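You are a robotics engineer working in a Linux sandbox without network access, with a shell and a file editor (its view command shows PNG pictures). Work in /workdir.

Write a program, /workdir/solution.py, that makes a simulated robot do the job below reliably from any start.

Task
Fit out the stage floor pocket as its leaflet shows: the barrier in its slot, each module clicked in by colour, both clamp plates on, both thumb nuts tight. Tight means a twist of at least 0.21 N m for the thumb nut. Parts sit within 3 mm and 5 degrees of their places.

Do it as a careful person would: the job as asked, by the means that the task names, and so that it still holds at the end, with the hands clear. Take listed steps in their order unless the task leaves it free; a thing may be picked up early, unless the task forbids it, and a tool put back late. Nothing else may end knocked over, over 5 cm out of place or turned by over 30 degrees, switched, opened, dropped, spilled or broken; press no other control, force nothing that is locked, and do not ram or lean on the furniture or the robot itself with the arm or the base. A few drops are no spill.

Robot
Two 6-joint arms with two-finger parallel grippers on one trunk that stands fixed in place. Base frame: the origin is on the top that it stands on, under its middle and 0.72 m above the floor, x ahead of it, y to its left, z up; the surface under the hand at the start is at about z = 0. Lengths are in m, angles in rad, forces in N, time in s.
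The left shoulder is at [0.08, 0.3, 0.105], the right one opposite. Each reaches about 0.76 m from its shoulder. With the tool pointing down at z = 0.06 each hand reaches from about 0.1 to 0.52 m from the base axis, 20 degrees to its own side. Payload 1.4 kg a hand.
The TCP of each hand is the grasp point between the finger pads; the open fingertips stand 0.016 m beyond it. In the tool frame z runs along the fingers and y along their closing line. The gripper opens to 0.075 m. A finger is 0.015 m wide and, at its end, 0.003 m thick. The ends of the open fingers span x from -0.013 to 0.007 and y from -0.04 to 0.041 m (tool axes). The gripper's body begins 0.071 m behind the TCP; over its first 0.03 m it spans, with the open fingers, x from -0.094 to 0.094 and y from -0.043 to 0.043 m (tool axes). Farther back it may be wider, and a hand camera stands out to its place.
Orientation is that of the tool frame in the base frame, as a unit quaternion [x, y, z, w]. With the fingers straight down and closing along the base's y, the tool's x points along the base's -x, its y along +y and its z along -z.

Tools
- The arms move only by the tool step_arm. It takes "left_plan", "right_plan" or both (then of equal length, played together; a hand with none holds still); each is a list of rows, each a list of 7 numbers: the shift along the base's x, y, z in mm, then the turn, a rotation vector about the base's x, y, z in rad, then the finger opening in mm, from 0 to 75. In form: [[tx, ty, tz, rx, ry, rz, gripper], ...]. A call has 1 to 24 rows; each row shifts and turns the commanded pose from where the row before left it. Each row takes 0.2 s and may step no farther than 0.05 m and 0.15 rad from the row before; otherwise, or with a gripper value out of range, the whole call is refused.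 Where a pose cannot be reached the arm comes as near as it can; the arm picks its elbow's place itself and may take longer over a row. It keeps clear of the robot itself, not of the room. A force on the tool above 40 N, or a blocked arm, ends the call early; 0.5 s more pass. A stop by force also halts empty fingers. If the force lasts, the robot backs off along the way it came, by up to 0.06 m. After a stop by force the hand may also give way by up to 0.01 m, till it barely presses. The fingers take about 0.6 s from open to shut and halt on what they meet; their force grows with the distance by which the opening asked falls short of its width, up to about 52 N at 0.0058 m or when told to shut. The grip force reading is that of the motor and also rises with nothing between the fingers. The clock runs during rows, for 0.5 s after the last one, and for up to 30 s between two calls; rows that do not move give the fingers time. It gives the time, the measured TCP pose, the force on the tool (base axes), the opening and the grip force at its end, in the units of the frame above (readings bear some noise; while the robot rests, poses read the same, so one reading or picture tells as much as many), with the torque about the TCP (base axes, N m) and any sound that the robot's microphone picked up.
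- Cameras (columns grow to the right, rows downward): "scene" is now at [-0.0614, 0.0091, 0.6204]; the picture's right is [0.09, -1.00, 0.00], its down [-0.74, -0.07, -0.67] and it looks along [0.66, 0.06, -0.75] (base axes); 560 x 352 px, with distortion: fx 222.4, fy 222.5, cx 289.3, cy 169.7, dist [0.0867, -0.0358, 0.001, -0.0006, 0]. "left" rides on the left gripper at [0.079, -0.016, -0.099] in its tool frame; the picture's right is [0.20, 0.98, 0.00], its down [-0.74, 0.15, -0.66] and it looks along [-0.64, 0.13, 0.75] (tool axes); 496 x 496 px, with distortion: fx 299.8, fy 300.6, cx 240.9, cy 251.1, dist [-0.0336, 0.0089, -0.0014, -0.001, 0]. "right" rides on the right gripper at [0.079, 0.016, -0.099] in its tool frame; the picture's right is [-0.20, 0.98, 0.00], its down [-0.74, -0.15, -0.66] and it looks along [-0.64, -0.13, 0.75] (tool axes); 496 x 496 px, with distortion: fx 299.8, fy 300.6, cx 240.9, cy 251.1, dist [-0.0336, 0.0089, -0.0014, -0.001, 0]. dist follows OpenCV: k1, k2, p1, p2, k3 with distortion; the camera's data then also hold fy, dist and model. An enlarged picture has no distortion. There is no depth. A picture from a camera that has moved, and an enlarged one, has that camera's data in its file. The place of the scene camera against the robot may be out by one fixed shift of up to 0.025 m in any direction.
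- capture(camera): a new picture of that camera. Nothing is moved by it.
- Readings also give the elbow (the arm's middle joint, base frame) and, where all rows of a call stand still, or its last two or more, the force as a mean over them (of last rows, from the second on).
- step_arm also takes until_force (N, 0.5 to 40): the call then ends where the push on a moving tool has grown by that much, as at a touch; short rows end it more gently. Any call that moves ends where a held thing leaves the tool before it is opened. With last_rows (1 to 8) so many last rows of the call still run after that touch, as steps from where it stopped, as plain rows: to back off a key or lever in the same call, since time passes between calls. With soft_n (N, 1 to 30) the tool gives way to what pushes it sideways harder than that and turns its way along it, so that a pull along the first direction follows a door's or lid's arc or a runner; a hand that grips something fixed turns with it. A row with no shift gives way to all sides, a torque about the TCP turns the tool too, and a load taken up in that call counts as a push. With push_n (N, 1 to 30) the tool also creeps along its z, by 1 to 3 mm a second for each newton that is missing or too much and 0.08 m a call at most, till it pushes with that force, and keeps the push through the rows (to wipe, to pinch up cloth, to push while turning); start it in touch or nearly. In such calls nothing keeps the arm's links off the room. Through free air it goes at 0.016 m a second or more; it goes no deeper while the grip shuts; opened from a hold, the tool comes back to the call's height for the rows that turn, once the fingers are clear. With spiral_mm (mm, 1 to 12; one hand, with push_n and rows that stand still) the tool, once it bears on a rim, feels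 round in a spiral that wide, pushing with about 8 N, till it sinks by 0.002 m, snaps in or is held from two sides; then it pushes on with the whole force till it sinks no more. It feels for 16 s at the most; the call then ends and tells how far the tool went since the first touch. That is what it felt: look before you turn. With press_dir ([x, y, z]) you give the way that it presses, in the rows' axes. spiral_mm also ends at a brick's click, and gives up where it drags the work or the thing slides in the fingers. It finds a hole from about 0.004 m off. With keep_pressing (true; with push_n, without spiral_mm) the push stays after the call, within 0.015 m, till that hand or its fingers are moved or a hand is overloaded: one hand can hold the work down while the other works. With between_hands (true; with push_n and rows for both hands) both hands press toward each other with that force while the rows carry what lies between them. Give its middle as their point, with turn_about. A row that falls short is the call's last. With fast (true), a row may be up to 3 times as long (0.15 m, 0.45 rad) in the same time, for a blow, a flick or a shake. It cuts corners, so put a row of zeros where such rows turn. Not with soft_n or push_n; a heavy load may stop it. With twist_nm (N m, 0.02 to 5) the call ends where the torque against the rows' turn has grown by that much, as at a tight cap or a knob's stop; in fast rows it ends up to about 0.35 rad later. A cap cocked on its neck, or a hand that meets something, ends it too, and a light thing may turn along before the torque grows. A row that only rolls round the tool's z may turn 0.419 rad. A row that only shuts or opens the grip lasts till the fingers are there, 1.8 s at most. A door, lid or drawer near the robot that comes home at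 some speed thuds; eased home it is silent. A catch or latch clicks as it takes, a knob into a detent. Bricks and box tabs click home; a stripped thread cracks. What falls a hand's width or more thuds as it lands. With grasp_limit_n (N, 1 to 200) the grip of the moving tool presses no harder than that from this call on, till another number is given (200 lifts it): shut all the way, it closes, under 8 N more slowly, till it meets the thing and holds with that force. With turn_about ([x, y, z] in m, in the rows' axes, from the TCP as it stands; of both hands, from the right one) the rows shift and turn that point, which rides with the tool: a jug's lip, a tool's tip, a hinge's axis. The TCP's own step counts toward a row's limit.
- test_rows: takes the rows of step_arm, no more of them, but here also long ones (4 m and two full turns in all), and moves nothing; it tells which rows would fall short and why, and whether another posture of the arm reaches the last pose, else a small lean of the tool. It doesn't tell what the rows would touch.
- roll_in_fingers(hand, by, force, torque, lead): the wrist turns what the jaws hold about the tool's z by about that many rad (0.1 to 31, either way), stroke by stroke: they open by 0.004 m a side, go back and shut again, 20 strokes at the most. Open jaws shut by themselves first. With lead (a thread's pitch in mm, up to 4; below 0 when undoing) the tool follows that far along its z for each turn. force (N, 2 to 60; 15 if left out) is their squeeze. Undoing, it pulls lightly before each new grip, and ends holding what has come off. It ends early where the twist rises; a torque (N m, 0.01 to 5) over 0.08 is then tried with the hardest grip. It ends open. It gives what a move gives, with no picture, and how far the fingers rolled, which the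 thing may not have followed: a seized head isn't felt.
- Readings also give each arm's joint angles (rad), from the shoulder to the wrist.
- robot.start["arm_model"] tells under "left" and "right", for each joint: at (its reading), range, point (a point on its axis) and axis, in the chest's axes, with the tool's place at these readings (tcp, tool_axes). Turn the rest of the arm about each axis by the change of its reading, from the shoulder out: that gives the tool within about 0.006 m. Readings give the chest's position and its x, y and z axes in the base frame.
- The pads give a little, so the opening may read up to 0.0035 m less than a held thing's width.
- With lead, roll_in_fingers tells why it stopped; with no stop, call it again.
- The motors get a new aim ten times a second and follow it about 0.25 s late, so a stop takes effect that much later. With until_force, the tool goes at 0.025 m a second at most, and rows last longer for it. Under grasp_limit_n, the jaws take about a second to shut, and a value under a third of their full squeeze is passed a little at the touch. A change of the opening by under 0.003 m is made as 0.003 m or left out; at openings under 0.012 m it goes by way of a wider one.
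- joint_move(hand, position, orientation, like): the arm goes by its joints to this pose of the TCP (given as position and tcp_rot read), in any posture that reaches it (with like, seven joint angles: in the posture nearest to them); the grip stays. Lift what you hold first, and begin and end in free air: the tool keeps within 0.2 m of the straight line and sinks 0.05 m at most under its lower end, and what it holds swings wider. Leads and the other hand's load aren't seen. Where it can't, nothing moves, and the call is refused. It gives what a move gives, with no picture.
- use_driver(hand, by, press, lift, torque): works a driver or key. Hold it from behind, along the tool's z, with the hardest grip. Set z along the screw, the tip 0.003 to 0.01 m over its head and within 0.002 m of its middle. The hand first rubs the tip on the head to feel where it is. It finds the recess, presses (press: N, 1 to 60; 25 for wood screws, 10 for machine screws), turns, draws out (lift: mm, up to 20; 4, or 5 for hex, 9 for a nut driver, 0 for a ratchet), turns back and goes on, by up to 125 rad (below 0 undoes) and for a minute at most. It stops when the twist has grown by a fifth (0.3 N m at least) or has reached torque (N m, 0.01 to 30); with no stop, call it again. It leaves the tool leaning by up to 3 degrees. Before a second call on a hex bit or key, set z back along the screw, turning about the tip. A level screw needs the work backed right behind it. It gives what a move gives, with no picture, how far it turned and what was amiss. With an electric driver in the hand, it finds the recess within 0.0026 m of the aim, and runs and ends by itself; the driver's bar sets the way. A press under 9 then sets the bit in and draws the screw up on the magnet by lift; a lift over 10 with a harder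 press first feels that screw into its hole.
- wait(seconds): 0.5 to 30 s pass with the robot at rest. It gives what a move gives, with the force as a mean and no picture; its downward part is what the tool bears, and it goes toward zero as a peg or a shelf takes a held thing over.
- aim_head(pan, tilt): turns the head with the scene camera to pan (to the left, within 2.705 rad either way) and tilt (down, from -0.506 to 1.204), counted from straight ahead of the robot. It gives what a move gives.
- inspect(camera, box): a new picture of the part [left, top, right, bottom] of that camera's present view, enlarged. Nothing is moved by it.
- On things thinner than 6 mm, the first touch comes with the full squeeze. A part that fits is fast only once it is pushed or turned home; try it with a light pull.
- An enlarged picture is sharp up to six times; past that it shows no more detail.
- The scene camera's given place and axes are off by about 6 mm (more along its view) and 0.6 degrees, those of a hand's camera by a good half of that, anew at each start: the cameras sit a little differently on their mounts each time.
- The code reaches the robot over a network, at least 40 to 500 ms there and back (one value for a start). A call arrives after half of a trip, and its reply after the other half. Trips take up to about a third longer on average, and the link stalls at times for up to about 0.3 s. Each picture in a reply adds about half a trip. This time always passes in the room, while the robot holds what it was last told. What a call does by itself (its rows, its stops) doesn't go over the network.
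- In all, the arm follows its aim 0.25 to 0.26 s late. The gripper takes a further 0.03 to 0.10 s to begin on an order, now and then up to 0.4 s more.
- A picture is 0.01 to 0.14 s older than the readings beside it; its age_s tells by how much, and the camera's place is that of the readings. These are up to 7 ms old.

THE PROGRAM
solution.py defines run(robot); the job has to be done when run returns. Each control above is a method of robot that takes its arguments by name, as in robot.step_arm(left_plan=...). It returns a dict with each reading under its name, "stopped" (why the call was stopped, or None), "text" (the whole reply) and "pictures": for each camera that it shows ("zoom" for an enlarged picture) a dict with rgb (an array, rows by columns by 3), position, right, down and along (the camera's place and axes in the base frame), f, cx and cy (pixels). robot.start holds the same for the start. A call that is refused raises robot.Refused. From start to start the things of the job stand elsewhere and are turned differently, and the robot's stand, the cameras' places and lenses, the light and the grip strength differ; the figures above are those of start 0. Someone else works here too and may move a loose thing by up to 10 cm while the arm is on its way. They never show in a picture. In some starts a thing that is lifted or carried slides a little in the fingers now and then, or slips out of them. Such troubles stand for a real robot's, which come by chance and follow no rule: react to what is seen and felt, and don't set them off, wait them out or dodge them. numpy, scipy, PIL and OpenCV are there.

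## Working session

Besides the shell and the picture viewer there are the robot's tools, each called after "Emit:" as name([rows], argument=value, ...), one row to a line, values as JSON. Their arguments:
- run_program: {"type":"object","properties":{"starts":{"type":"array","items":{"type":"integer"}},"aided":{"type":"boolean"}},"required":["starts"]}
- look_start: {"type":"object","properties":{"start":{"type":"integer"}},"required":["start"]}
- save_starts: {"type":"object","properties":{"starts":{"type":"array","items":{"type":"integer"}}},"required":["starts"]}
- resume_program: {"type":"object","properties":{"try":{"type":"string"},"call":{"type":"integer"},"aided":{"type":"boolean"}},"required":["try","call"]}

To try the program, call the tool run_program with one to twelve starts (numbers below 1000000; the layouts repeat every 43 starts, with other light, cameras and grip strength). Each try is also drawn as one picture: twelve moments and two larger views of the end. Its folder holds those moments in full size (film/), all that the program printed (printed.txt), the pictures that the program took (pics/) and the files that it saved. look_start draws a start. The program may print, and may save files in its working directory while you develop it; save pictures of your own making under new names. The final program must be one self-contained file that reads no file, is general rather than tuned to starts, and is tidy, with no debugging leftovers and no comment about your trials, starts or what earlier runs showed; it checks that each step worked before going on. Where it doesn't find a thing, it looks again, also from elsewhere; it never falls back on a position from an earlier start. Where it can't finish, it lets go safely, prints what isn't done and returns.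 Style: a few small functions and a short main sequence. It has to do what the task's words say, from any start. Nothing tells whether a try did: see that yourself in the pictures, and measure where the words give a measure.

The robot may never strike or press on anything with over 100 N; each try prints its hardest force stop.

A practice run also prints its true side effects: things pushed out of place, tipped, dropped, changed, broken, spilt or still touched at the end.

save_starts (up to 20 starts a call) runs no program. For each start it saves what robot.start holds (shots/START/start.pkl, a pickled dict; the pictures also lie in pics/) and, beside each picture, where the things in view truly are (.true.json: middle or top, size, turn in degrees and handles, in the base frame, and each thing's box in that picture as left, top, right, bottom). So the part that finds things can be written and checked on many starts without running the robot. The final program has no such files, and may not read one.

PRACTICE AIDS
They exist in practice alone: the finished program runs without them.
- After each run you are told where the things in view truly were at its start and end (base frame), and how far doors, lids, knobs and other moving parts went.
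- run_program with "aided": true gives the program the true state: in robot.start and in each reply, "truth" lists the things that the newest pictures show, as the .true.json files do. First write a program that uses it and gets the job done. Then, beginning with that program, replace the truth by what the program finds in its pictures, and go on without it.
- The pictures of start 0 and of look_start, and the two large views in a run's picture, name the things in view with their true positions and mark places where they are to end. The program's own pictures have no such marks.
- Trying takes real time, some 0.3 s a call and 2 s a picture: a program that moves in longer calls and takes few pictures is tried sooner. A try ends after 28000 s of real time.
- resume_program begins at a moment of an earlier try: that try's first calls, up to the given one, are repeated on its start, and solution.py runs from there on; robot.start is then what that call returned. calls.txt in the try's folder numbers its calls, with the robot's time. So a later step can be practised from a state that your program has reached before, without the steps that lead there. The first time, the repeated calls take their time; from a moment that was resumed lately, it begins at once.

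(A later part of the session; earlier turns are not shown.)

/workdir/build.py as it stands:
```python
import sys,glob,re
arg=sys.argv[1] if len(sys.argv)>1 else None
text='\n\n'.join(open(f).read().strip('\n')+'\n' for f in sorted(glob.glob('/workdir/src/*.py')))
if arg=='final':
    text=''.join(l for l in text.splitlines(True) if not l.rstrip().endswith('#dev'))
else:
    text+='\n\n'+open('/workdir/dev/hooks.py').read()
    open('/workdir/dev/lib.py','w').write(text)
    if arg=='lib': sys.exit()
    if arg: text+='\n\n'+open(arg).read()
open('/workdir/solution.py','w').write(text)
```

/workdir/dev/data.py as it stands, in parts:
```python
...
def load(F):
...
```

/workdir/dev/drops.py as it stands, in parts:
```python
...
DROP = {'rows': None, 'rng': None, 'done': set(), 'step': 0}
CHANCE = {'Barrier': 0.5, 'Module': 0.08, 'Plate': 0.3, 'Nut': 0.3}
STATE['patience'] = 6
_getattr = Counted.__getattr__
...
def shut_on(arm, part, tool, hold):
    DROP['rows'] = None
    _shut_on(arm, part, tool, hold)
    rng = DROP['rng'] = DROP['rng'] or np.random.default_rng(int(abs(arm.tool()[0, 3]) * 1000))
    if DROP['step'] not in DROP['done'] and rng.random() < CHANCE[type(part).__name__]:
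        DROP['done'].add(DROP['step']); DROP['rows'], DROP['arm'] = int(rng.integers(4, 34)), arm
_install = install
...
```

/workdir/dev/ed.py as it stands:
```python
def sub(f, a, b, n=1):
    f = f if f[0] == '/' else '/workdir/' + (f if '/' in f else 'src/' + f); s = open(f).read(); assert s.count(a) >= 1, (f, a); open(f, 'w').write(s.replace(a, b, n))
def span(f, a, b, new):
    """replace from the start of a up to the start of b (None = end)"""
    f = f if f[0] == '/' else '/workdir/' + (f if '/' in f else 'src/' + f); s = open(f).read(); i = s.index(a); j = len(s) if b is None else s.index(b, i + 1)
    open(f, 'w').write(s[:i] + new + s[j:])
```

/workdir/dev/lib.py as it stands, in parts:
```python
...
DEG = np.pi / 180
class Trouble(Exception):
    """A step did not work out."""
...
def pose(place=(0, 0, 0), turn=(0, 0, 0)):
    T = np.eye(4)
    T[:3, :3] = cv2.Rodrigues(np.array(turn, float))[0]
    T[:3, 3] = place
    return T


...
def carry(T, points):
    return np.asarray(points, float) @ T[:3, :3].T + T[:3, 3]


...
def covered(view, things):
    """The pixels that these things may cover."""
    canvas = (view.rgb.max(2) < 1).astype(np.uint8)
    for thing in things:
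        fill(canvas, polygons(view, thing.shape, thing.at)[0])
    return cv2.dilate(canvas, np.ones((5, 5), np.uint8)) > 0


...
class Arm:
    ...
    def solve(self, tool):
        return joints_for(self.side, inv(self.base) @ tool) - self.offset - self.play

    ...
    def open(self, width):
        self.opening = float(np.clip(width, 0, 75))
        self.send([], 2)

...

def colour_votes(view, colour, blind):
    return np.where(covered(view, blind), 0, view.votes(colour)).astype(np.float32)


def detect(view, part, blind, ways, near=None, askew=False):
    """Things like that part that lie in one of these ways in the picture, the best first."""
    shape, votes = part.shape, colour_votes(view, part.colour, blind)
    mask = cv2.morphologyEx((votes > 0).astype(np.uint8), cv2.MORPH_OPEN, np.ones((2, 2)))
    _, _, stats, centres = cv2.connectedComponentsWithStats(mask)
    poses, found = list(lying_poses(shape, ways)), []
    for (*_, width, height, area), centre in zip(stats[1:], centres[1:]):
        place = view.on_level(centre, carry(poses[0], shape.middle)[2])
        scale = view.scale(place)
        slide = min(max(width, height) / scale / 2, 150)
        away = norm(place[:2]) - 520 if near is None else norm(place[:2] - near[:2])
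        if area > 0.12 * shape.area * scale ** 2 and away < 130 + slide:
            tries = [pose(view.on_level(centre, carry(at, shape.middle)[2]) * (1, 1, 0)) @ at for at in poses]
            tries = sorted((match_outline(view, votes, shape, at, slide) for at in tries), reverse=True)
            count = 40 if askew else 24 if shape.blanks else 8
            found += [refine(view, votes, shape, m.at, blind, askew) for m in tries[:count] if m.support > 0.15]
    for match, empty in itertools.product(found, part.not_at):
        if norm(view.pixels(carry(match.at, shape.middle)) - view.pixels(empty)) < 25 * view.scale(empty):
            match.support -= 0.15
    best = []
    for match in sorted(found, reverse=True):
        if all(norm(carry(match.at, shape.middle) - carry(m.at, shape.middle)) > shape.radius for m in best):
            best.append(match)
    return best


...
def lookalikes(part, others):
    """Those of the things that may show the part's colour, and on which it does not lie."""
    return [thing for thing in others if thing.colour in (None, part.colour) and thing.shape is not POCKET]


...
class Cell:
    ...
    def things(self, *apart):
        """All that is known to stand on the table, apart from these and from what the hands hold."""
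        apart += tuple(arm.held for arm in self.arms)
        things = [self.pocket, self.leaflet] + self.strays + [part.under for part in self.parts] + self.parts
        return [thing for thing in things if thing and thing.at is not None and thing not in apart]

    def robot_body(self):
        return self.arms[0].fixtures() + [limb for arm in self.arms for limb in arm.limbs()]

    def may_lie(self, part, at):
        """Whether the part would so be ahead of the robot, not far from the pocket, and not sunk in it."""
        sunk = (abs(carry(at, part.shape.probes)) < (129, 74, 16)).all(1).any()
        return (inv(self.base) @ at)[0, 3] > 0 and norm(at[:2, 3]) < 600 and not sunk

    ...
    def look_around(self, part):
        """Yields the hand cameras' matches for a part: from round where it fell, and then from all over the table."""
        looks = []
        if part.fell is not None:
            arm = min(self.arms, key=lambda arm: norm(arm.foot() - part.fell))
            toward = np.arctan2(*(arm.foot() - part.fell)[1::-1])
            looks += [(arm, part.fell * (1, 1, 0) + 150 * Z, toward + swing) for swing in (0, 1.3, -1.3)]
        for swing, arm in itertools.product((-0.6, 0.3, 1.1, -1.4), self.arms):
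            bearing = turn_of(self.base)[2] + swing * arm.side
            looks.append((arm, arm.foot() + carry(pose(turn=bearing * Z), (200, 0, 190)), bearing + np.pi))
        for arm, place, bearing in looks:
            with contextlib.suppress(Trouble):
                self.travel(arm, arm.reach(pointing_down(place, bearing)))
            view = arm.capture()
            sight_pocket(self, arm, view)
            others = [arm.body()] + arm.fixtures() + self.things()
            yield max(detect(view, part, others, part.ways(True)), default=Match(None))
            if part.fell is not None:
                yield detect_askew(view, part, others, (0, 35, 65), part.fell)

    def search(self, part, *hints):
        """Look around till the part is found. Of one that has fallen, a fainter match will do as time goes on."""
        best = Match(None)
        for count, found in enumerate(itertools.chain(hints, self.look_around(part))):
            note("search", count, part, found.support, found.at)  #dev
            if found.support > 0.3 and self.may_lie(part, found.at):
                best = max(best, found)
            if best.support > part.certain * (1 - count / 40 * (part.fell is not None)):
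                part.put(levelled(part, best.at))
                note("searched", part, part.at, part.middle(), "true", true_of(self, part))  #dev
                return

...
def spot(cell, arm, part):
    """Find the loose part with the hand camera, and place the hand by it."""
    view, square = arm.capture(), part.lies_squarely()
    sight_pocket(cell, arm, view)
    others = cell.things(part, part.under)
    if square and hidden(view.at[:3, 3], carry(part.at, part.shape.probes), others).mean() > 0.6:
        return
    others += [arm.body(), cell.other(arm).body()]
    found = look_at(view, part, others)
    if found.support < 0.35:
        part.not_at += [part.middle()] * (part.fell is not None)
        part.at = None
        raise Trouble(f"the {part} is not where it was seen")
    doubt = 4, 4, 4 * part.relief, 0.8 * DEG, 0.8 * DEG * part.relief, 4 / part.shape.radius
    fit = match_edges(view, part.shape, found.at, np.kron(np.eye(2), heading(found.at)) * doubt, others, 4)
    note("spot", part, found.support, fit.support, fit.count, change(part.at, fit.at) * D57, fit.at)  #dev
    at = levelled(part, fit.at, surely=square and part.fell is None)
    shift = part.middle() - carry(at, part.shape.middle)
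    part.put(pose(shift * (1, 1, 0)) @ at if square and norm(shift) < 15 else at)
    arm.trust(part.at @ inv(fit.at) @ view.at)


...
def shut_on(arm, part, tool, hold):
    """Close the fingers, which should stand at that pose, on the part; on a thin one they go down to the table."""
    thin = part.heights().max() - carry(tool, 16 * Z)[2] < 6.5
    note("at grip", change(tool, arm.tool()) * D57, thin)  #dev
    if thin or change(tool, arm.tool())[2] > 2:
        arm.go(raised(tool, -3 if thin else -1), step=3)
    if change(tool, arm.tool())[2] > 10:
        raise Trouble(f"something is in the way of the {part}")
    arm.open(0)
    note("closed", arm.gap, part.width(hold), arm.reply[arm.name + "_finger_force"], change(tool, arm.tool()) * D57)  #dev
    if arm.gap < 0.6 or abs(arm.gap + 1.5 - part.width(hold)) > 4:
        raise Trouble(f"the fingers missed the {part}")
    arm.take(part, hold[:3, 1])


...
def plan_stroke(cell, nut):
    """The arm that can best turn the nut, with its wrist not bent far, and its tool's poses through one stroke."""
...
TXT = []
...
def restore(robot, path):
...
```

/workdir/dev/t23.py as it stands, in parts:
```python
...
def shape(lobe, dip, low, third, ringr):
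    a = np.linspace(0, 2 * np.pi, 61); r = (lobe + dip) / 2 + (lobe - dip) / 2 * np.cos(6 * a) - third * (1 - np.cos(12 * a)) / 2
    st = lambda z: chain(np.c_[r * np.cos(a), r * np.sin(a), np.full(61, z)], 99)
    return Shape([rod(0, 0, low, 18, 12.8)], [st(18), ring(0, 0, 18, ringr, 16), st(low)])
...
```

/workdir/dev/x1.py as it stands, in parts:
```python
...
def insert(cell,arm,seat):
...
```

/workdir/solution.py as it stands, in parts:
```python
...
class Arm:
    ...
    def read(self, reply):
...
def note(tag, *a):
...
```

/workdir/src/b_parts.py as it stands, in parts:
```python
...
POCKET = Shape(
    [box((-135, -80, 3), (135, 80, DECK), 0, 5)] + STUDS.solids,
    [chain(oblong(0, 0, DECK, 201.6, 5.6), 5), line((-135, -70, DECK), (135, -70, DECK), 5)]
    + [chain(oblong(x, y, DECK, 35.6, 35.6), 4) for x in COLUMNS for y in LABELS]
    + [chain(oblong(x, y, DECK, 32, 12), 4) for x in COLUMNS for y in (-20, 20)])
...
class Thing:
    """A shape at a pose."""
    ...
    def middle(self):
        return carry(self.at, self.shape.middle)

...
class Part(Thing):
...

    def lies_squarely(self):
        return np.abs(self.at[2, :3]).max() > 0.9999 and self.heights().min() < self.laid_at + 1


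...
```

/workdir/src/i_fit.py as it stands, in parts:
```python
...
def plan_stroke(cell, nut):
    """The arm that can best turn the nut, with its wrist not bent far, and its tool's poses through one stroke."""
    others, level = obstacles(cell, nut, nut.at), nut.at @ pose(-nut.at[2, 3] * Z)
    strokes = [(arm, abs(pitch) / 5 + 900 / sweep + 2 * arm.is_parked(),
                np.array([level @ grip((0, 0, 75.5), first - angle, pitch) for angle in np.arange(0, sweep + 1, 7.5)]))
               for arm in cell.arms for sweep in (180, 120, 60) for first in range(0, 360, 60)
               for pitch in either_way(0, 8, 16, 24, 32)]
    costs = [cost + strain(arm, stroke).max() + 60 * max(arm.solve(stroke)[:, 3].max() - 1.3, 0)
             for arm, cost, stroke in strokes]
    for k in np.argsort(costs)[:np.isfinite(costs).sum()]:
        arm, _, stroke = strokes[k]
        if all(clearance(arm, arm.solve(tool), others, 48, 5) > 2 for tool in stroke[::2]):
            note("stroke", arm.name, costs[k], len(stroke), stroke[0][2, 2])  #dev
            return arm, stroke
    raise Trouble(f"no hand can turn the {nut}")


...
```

View /tmp/m.png

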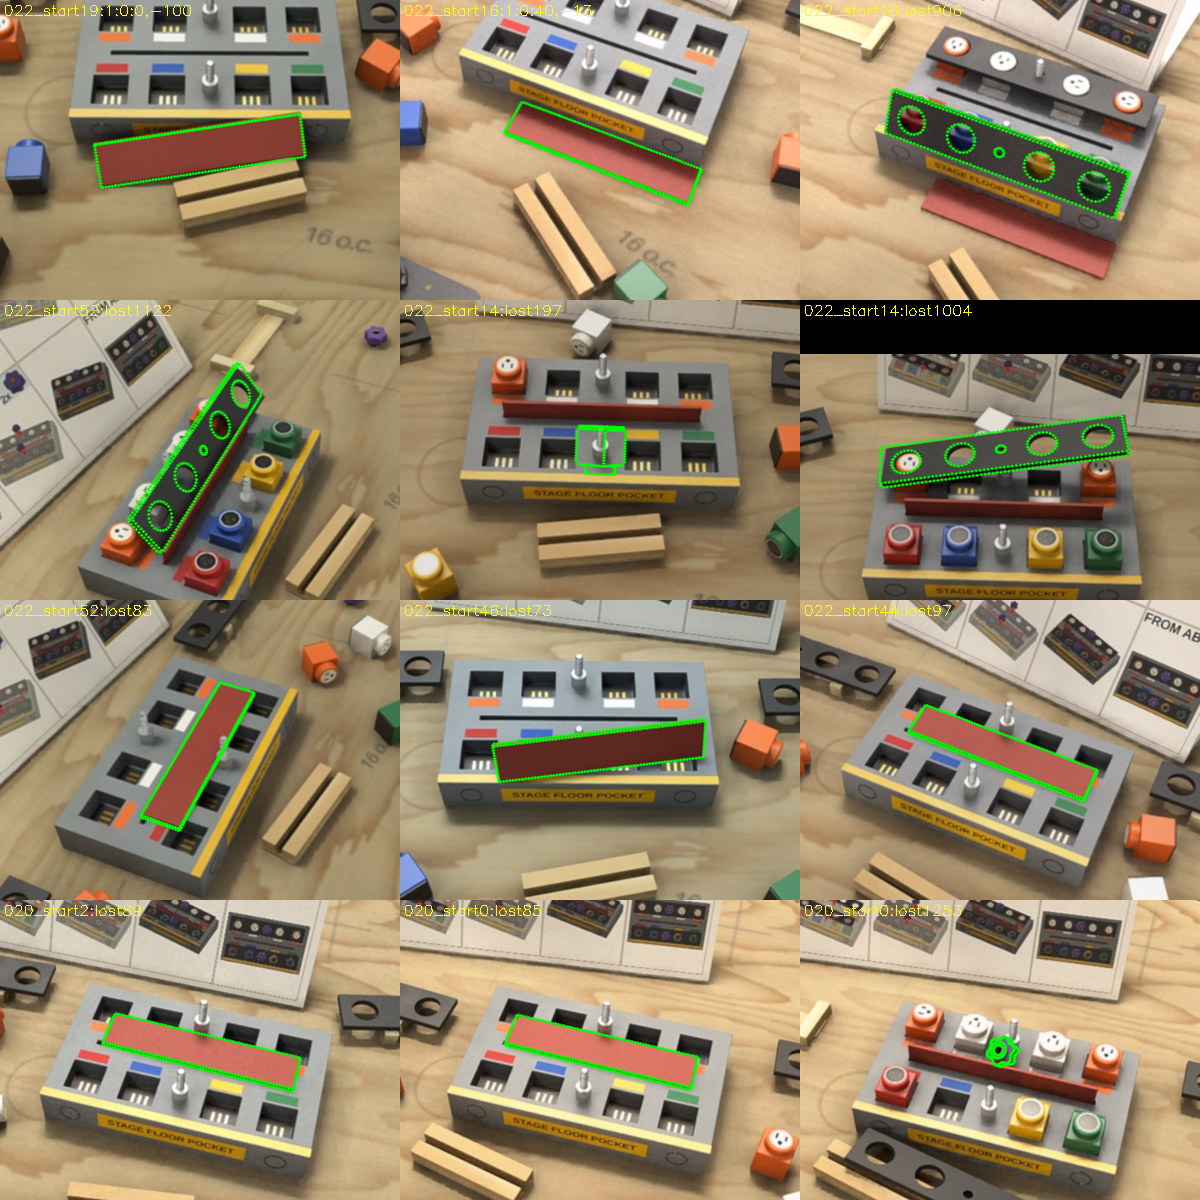

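```bash
cd /workdir; cat > /tmp/e2.py <<'E'
import sys; sys.path.insert(0,'/workdir/dev')
from ed import *
span('f_find.py','def colour_votes(','def detect(','''def colour_votes(view, colour, blind):
    """Votes for the colour where these things are not; on the grey pocket only what is brighter counts as white."""
    votes = np.where(covered(view, blind), 0, view.votes(colour)).astype(np.float32)
    if colour == "white":
        light, deck = view.rgb.mean(2), covered(view, [Thing(POCKET, np.eye(4))])
        brighter = light[deck] / np.percentile(np.r_[light[deck], 100], 65) - 1.1
        votes[deck] = np.minimum(votes[deck], np.clip(5 * brighter, 0, 1))
    return votes


''')
sub('b_parts.py','''    def lies_squarely(self):''','''    def refute(self):
        """Note that the part is not where it seemed to be."""
        self.not_at += [self.middle()] * (self.fell is not None)
        self.at = None

    def lies_squarely(self):''')
sub('h_hand.py','''        part.not_at += [part.middle()] * (part.fell is not None)
        part.at = None
''','''        part.refute()
''')
sub('h_hand.py','''        raise Trouble(f"the fingers missed the {part}")
    arm.take''','''        if part.fell is not None:
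            part.refute()
        raise Trouble(f"the fingers missed the {part}")
    arm.take''')
E
python3 /tmp/e2.py; python3 build.py lib; cat > dev/t39.py <<'E'
# white modules on the deck: are fitted ones found when taken as unknown; what do false ones get
import sys, pickle, glob; sys.path.insert(0, '/workdir/dev')
from lib import *
import lib
os.chdir('/tmp'); lib.checkpoint = lambda *a, **k: None
class R: start=None; Refused=Exception
for f in sorted(glob.glob('/workdir/runs/022*/cp_lost*.pkl')):
    S = pickle.load(open(f, 'rb')); S['overview'] = os.path.dirname(f) + '/' + os.path.basename(S['overview']); pickle.dump(S, open('/tmp/cp.pkl', 'wb'))
    cell = restore(R(), '/tmp/cp.pkl'); TXT.clear()
    if '46/cp_lost1' in f: continue
    W=[p for p in cell.parts if p.colour=='white']; p=W[0]; true=p.seat
    p.at=p.seat=None
    found=detect(cell.overview,p,lookalikes(p,cell.things()+cell.robot_body()),[(*w,30) for w in p.askew],np.array([0,20,50.]),True)
    print(f[14:],None if true is None else true[:3,3],[(round(float(m.support),2),carry(m.at,p.shape.middle).round().tolist()) for m in found[:3]])
E
python3 dev/t39.py
```

```text
022_start14/cp_lost1004.pkl None [(0.38, [-112.0, -27.0, 64.0]), (0.24, [-56.0, -49.0, 58.0]), (0.21, [112.0, 43.0, 53.0])]
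022_start14/cp_lost197.pkl None [(0.25, [-13.0, 121.0, 52.0]), (0.08, [-112.0, 44.0, 53.0])]
022_start14/cp_lost244.pkl None [(0.26, [-17.0, 114.0, 49.0]), (0.08, [-112.0, 43.0, 53.0])]
022_start16/cp_lost1017.pkl [42. 46. 24.] [(0.26, [116.0, -15.0, 45.0]), (0.26, [52.0, 53.0, 58.0]), (0.2, [-106.0, -5.0, 53.0])]
022_start16/cp_lost906.pkl [42. 46. 24.] [(0.41, [118.0, -13.0, 46.0]), (0.32, [32.0, 51.0, 59.0])]
022_start17/cp_lost810.pkl [42. 46. 24.] [(0.41, [2.0, -48.0, 58.0]), (0.37, [114.0, -26.0, 60.0]), (0.22, [-53.0, -56.0, 52.0])]
022_start43/cp_lost466.pkl [42. 46. 24.] [(0.32, [36.0, 42.0, 61.0]), (0.16, [-114.0, -23.0, 52.0]), (0.14, [-110.0, 45.0, 56.0])]
022_start44/cp_lost97.pkl None []
022_start46/cp_lost595.pkl [42. 46. 24.] [(0.18, [31.0, 47.0, 62.0]), (0.18, [111.0, 42.0, 54.0]), (0.09, [-108.0, -18.0, 55.0])]
022_start46/cp_lost718.pkl [42. 46. 24.] [(0.33, [-115.0, -25.0, 59.0]), (0.3, [2.0, -49.0, 57.0]), (0.29, [114.0, -24.0, 57.0])]
022_start46/cp_lost73.pkl None [(0.2, [-41.0, 30.0, 56.0]), (0.12, [-43.0, -6.0, 52.0]), (-0.06, [42.0, -7.0, 51.0])]
022_start46/cp_lost890.pkl [42. 46. 24.] [(0.33, [-55.0, -50.0, 57.0]), (0.32, [1.0, -55.0, 60.0]), (0.29, [-114.0, -14.0, 54.0])]
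022_start52/cp_lost1122.pkl [42. 46. 24.] [(0.19, [-4.0, -37.0, 52.0]), (0.13, [-71.0, 49.0, 54.0]), (0.12, [-133.0, -15.0, 62.0])]
022_start52/cp_lost83.pkl None [(0.19, [46.0, 30.0, 57.0]), (0.17, [-62.0, 24.0, 53.0]), (-0.04, [-30.0, 25.0, 52.0])]
```

```bash
cd /workdir; python3 - <<'E'
import sys; sys.path.insert(0,'/workdir/dev')
from ed import *
sub('g_cell.py','''            if found.support > 0.3 and self.may_lie(part, found.at):
                best = max(best, found)
''','''            if found.support > best.support and self.may_lie(part, found.at):
                best = found
''')
E
python3 build.py lib; cat > dev/t40.py <<'E'
import sys, pickle, glob; sys.path.insert(0, '/workdir/dev')
from lib import *
import lib
os.chdir('/tmp')
class R: start=None; Refused=Exception
for f in sorted(glob.glob('/workdir/runs/02[12]*/cp_11.pkl')):
    S = pickle.load(open(f, 'rb')); S['overview'] = os.path.dirname(f) + '/' + os.path.basename(S['overview']); pickle.dump(S, open('/tmp/cp.pkl', 'wb'))
    cell = restore(R(), '/tmp/cp.pkl'); nut=cell.parts[9]; out=[]
    for a in cell.arms: a.shunned=[]
    for y in 46,-46:
        nut.at=pose((0,y,75))
        for k in range(2 if y>0 else 1):
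            arm,stroke=plan_stroke(cell,nut); q=arm.solve(stroke)/DEG
            out.append(f"{arm.name} {len(stroke)} tilt{np.arccos(-stroke[0][2,2])/DEG:.0f} q3>{q[:,2].min():.0f} q4<{q[:,3].max():.0f} c{TXT[-1].split()[5]}"); arm.shunned.append(stroke[-1])
    print(f[14:-10],' | '.join(out))
E
python3 dev/t40.py
```

```text
021_start10 left 25 tilt0 q3>69 q4<76 c6.61 | left 17 tilt0 q3>69 q4<76 c9.11 | left 25 tilt0 q3>98 q4<68 c5.11
021_start11 left 17 tilt24 q3>53 q4<75 c13.52 | left 17 tilt24 q3>53 q4<75 c18.35 | left 25 tilt8 q3>72 q4<76 c7.95
021_start13 left 17 tilt8 q3>65 q4<75 c9.30 | left 17 tilt32 q3>85 q4<59 c13.90 | left 25 tilt0 q3>82 q4<73 c5.66
021_start6 left 17 tilt8 q3>66 q4<74 c9.10 | left 17 tilt32 q3>86 q4<58 c13.90 | left 25 tilt0 q3>83 q4<72 c5.88
021_start7 left 17 tilt16 q3>80 q4<75 c10.96 | left 17 tilt8 q3>75 q4<80 c15.92 | left 25 tilt0 q3>93 q4<74 c5.02
021_start8 left 17 tilt8 q3>66 q4<74 c11.10 | left 17 tilt32 q3>86 q4<59 c15.90 | left 25 tilt0 q3>83 q4<73 c7.46
022_start14 left 17 tilt32 q3>54 q4<75 c14.98 | right 17 tilt32 q3>56 q4<74 c15.91 | left 17 tilt16 q3>73 q4<75 c11.13
022_start15 left 17 tilt32 q3>59 q4<72 c13.90 | right 17 tilt24 q3>55 q4<73 c14.34 | right 25 tilt8 q3>72 q4<74 c8.60Traceback (most recent call last):
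  File "/workdir/dev/t40.py", line 13, in <module>
    arm,stroke=plan_stroke(cell,nut); q=arm.solve(stroke)/DEG
               ~~~~~~~~~~~^^^^^^^^^^
  File "/workdir/dev/lib.py", line 2028, in plan_stroke
    raise Trouble(f"no hand can turn the {nut}")
lib.Trouble: no hand can turn the purple nut
```

```bash
cd /workdir; python3 - <<'E'
import sys; sys.path.insert(0,'/workdir/dev')
from ed import *
sub('i_fit.py','60 * max(arm.solve(stroke)[:, 3].max() - 1.3, 0)','60 * max(0.95 - arm.solve(stroke)[:, 2].min(), 0)')
sub('i_fit.py','with its wrist not bent far, and its tool\'s poses through one stroke','without stretching far, and its tool\'s poses through one stroke')
sub('dev/t40.py',"    S = pickle.load","    if 't16' in f or 't52' in f: continue\n    S = pickle.load")
E
python3 build.py lib; python3 dev/t40.py
```

```text
021_start10 left 25 tilt0 q3>69 q4<76 c5.00 | left 17 tilt0 q3>69 q4<76 c7.50 | left 25 tilt0 q3>98 q4<68 c5.11
021_start11 left 17 tilt24 q3>53 q4<75 c13.76 | left 17 tilt24 q3>53 q4<75 c18.59 | left 25 tilt0 q3>56 q4<81 c5.79
021_start13 left 17 tilt8 q3>65 q4<75 c9.10 | left 17 tilt32 q3>85 q4<59 c13.90 | left 25 tilt0 q3>82 q4<73 c5.66
021_start6 left 17 tilt8 q3>66 q4<74 c9.10 | left 17 tilt32 q3>86 q4<58 c13.90 | left 25 tilt0 q3>83 q4<72 c5.88
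021_start7 left 25 tilt8 q3>75 q4<80 c7.30 | left 17 tilt8 q3>75 q4<80 c9.80 | left 25 tilt0 q3>93 q4<74 c5.02
021_start8 left 17 tilt8 q3>66 q4<74 c11.10 | left 17 tilt32 q3>86 q4<59 c15.90 | left 25 tilt0 q3>83 q4<73 c7.46
022_start14 left 17 tilt32 q3>54 q4<75 c14.20 | right 17 tilt32 q3>56 q4<74 c15.91 | left 25 tilt8 q3>67 q4<80 c7.18
022_start15 left 17 tilt32 q3>59 q4<72 c13.90 | right 17 tilt24 q3>55 q4<73 c14.34 | left 25 tilt0 q3>56 q4<81 c5.98
022_start17 left 17 tilt32 q3>55 q4<75 c13.96 | right 17 tilt32 q3>55 q4<75 c15.95 | left 25 tilt8 q3>68 q4<79 c6.99
022_start18 left 17 tilt8 q3>62 q4<78 c9.24 | left 17 tilt32 q3>83 q4<63 c13.90 | left 25 tilt0 q3>80 q4<76 c5.59
022_start19 left 17 tilt32 q3>58 q4<73 c13.90 | right 17 tilt32 q3>54 q4<76 c16.59 | left 25 tilt0 q3>55 q4<82 c6.50
022_start43 left 17 tilt8 q3>60 q4<80 c11.74 | left 17 tilt32 q3>81 q4<65 c15.90 | left 25 tilt0 q3>79 q4<78 c7.85
022_start44 left 25 tilt0 q3>62 q4<83 c6.58 | left 17 tilt0 q3>62 q4<83 c9.08 | left 25 tilt0 q3>95 q4<72 c5.02
022_start46 left 17 tilt24 q3>55 q4<75 c14.37 | left 17 tilt24 q3>55 q4<75 c19.30 | left 25 tilt0 q3>57 q4<80 c7.43
```

```bash
cd /workdir; python3 - <<'E'
import sys; sys.path.insert(0,'/workdir/dev')
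from ed import *
sub('dev/drops.py',"CHANCE = {'Barrier': 0.5, 'Module': 0.08, 'Plate': 0.3, 'Nut': 0.3}","CHANCE = {'Barrier': 0.85, 'Module': 0.1, 'Plate': 0.55, 'Nut': 0.3}")
sub('dev/drops.py',"STATE['patience'] = 6","STATE['patience'] = 9")
sub('dev/drops.py',"int(rng.integers(4, 34))","int(rng.integers(6, 44))")
open('dev/drops.py','a').write('''_screw = screw
def screw(cell, arm, nut, stroke):
    stop = DROP['rng'].integers(0, 40) if ('s', DROP['step']) not in DROP['done'] else 999
    for k, got in enumerate(_screw(cell, arm, nut, stroke)):
        yield got
        if k == stop:
            DROP['done'].add(('s', DROP['step'])); note('BREAK stroke'); raise Trouble('dev break')
''')
E
python3 build.py dev/drops.py; python3 -c "import ast;ast.parse(open('solution.py').read())"
```

```text
(no output)
```

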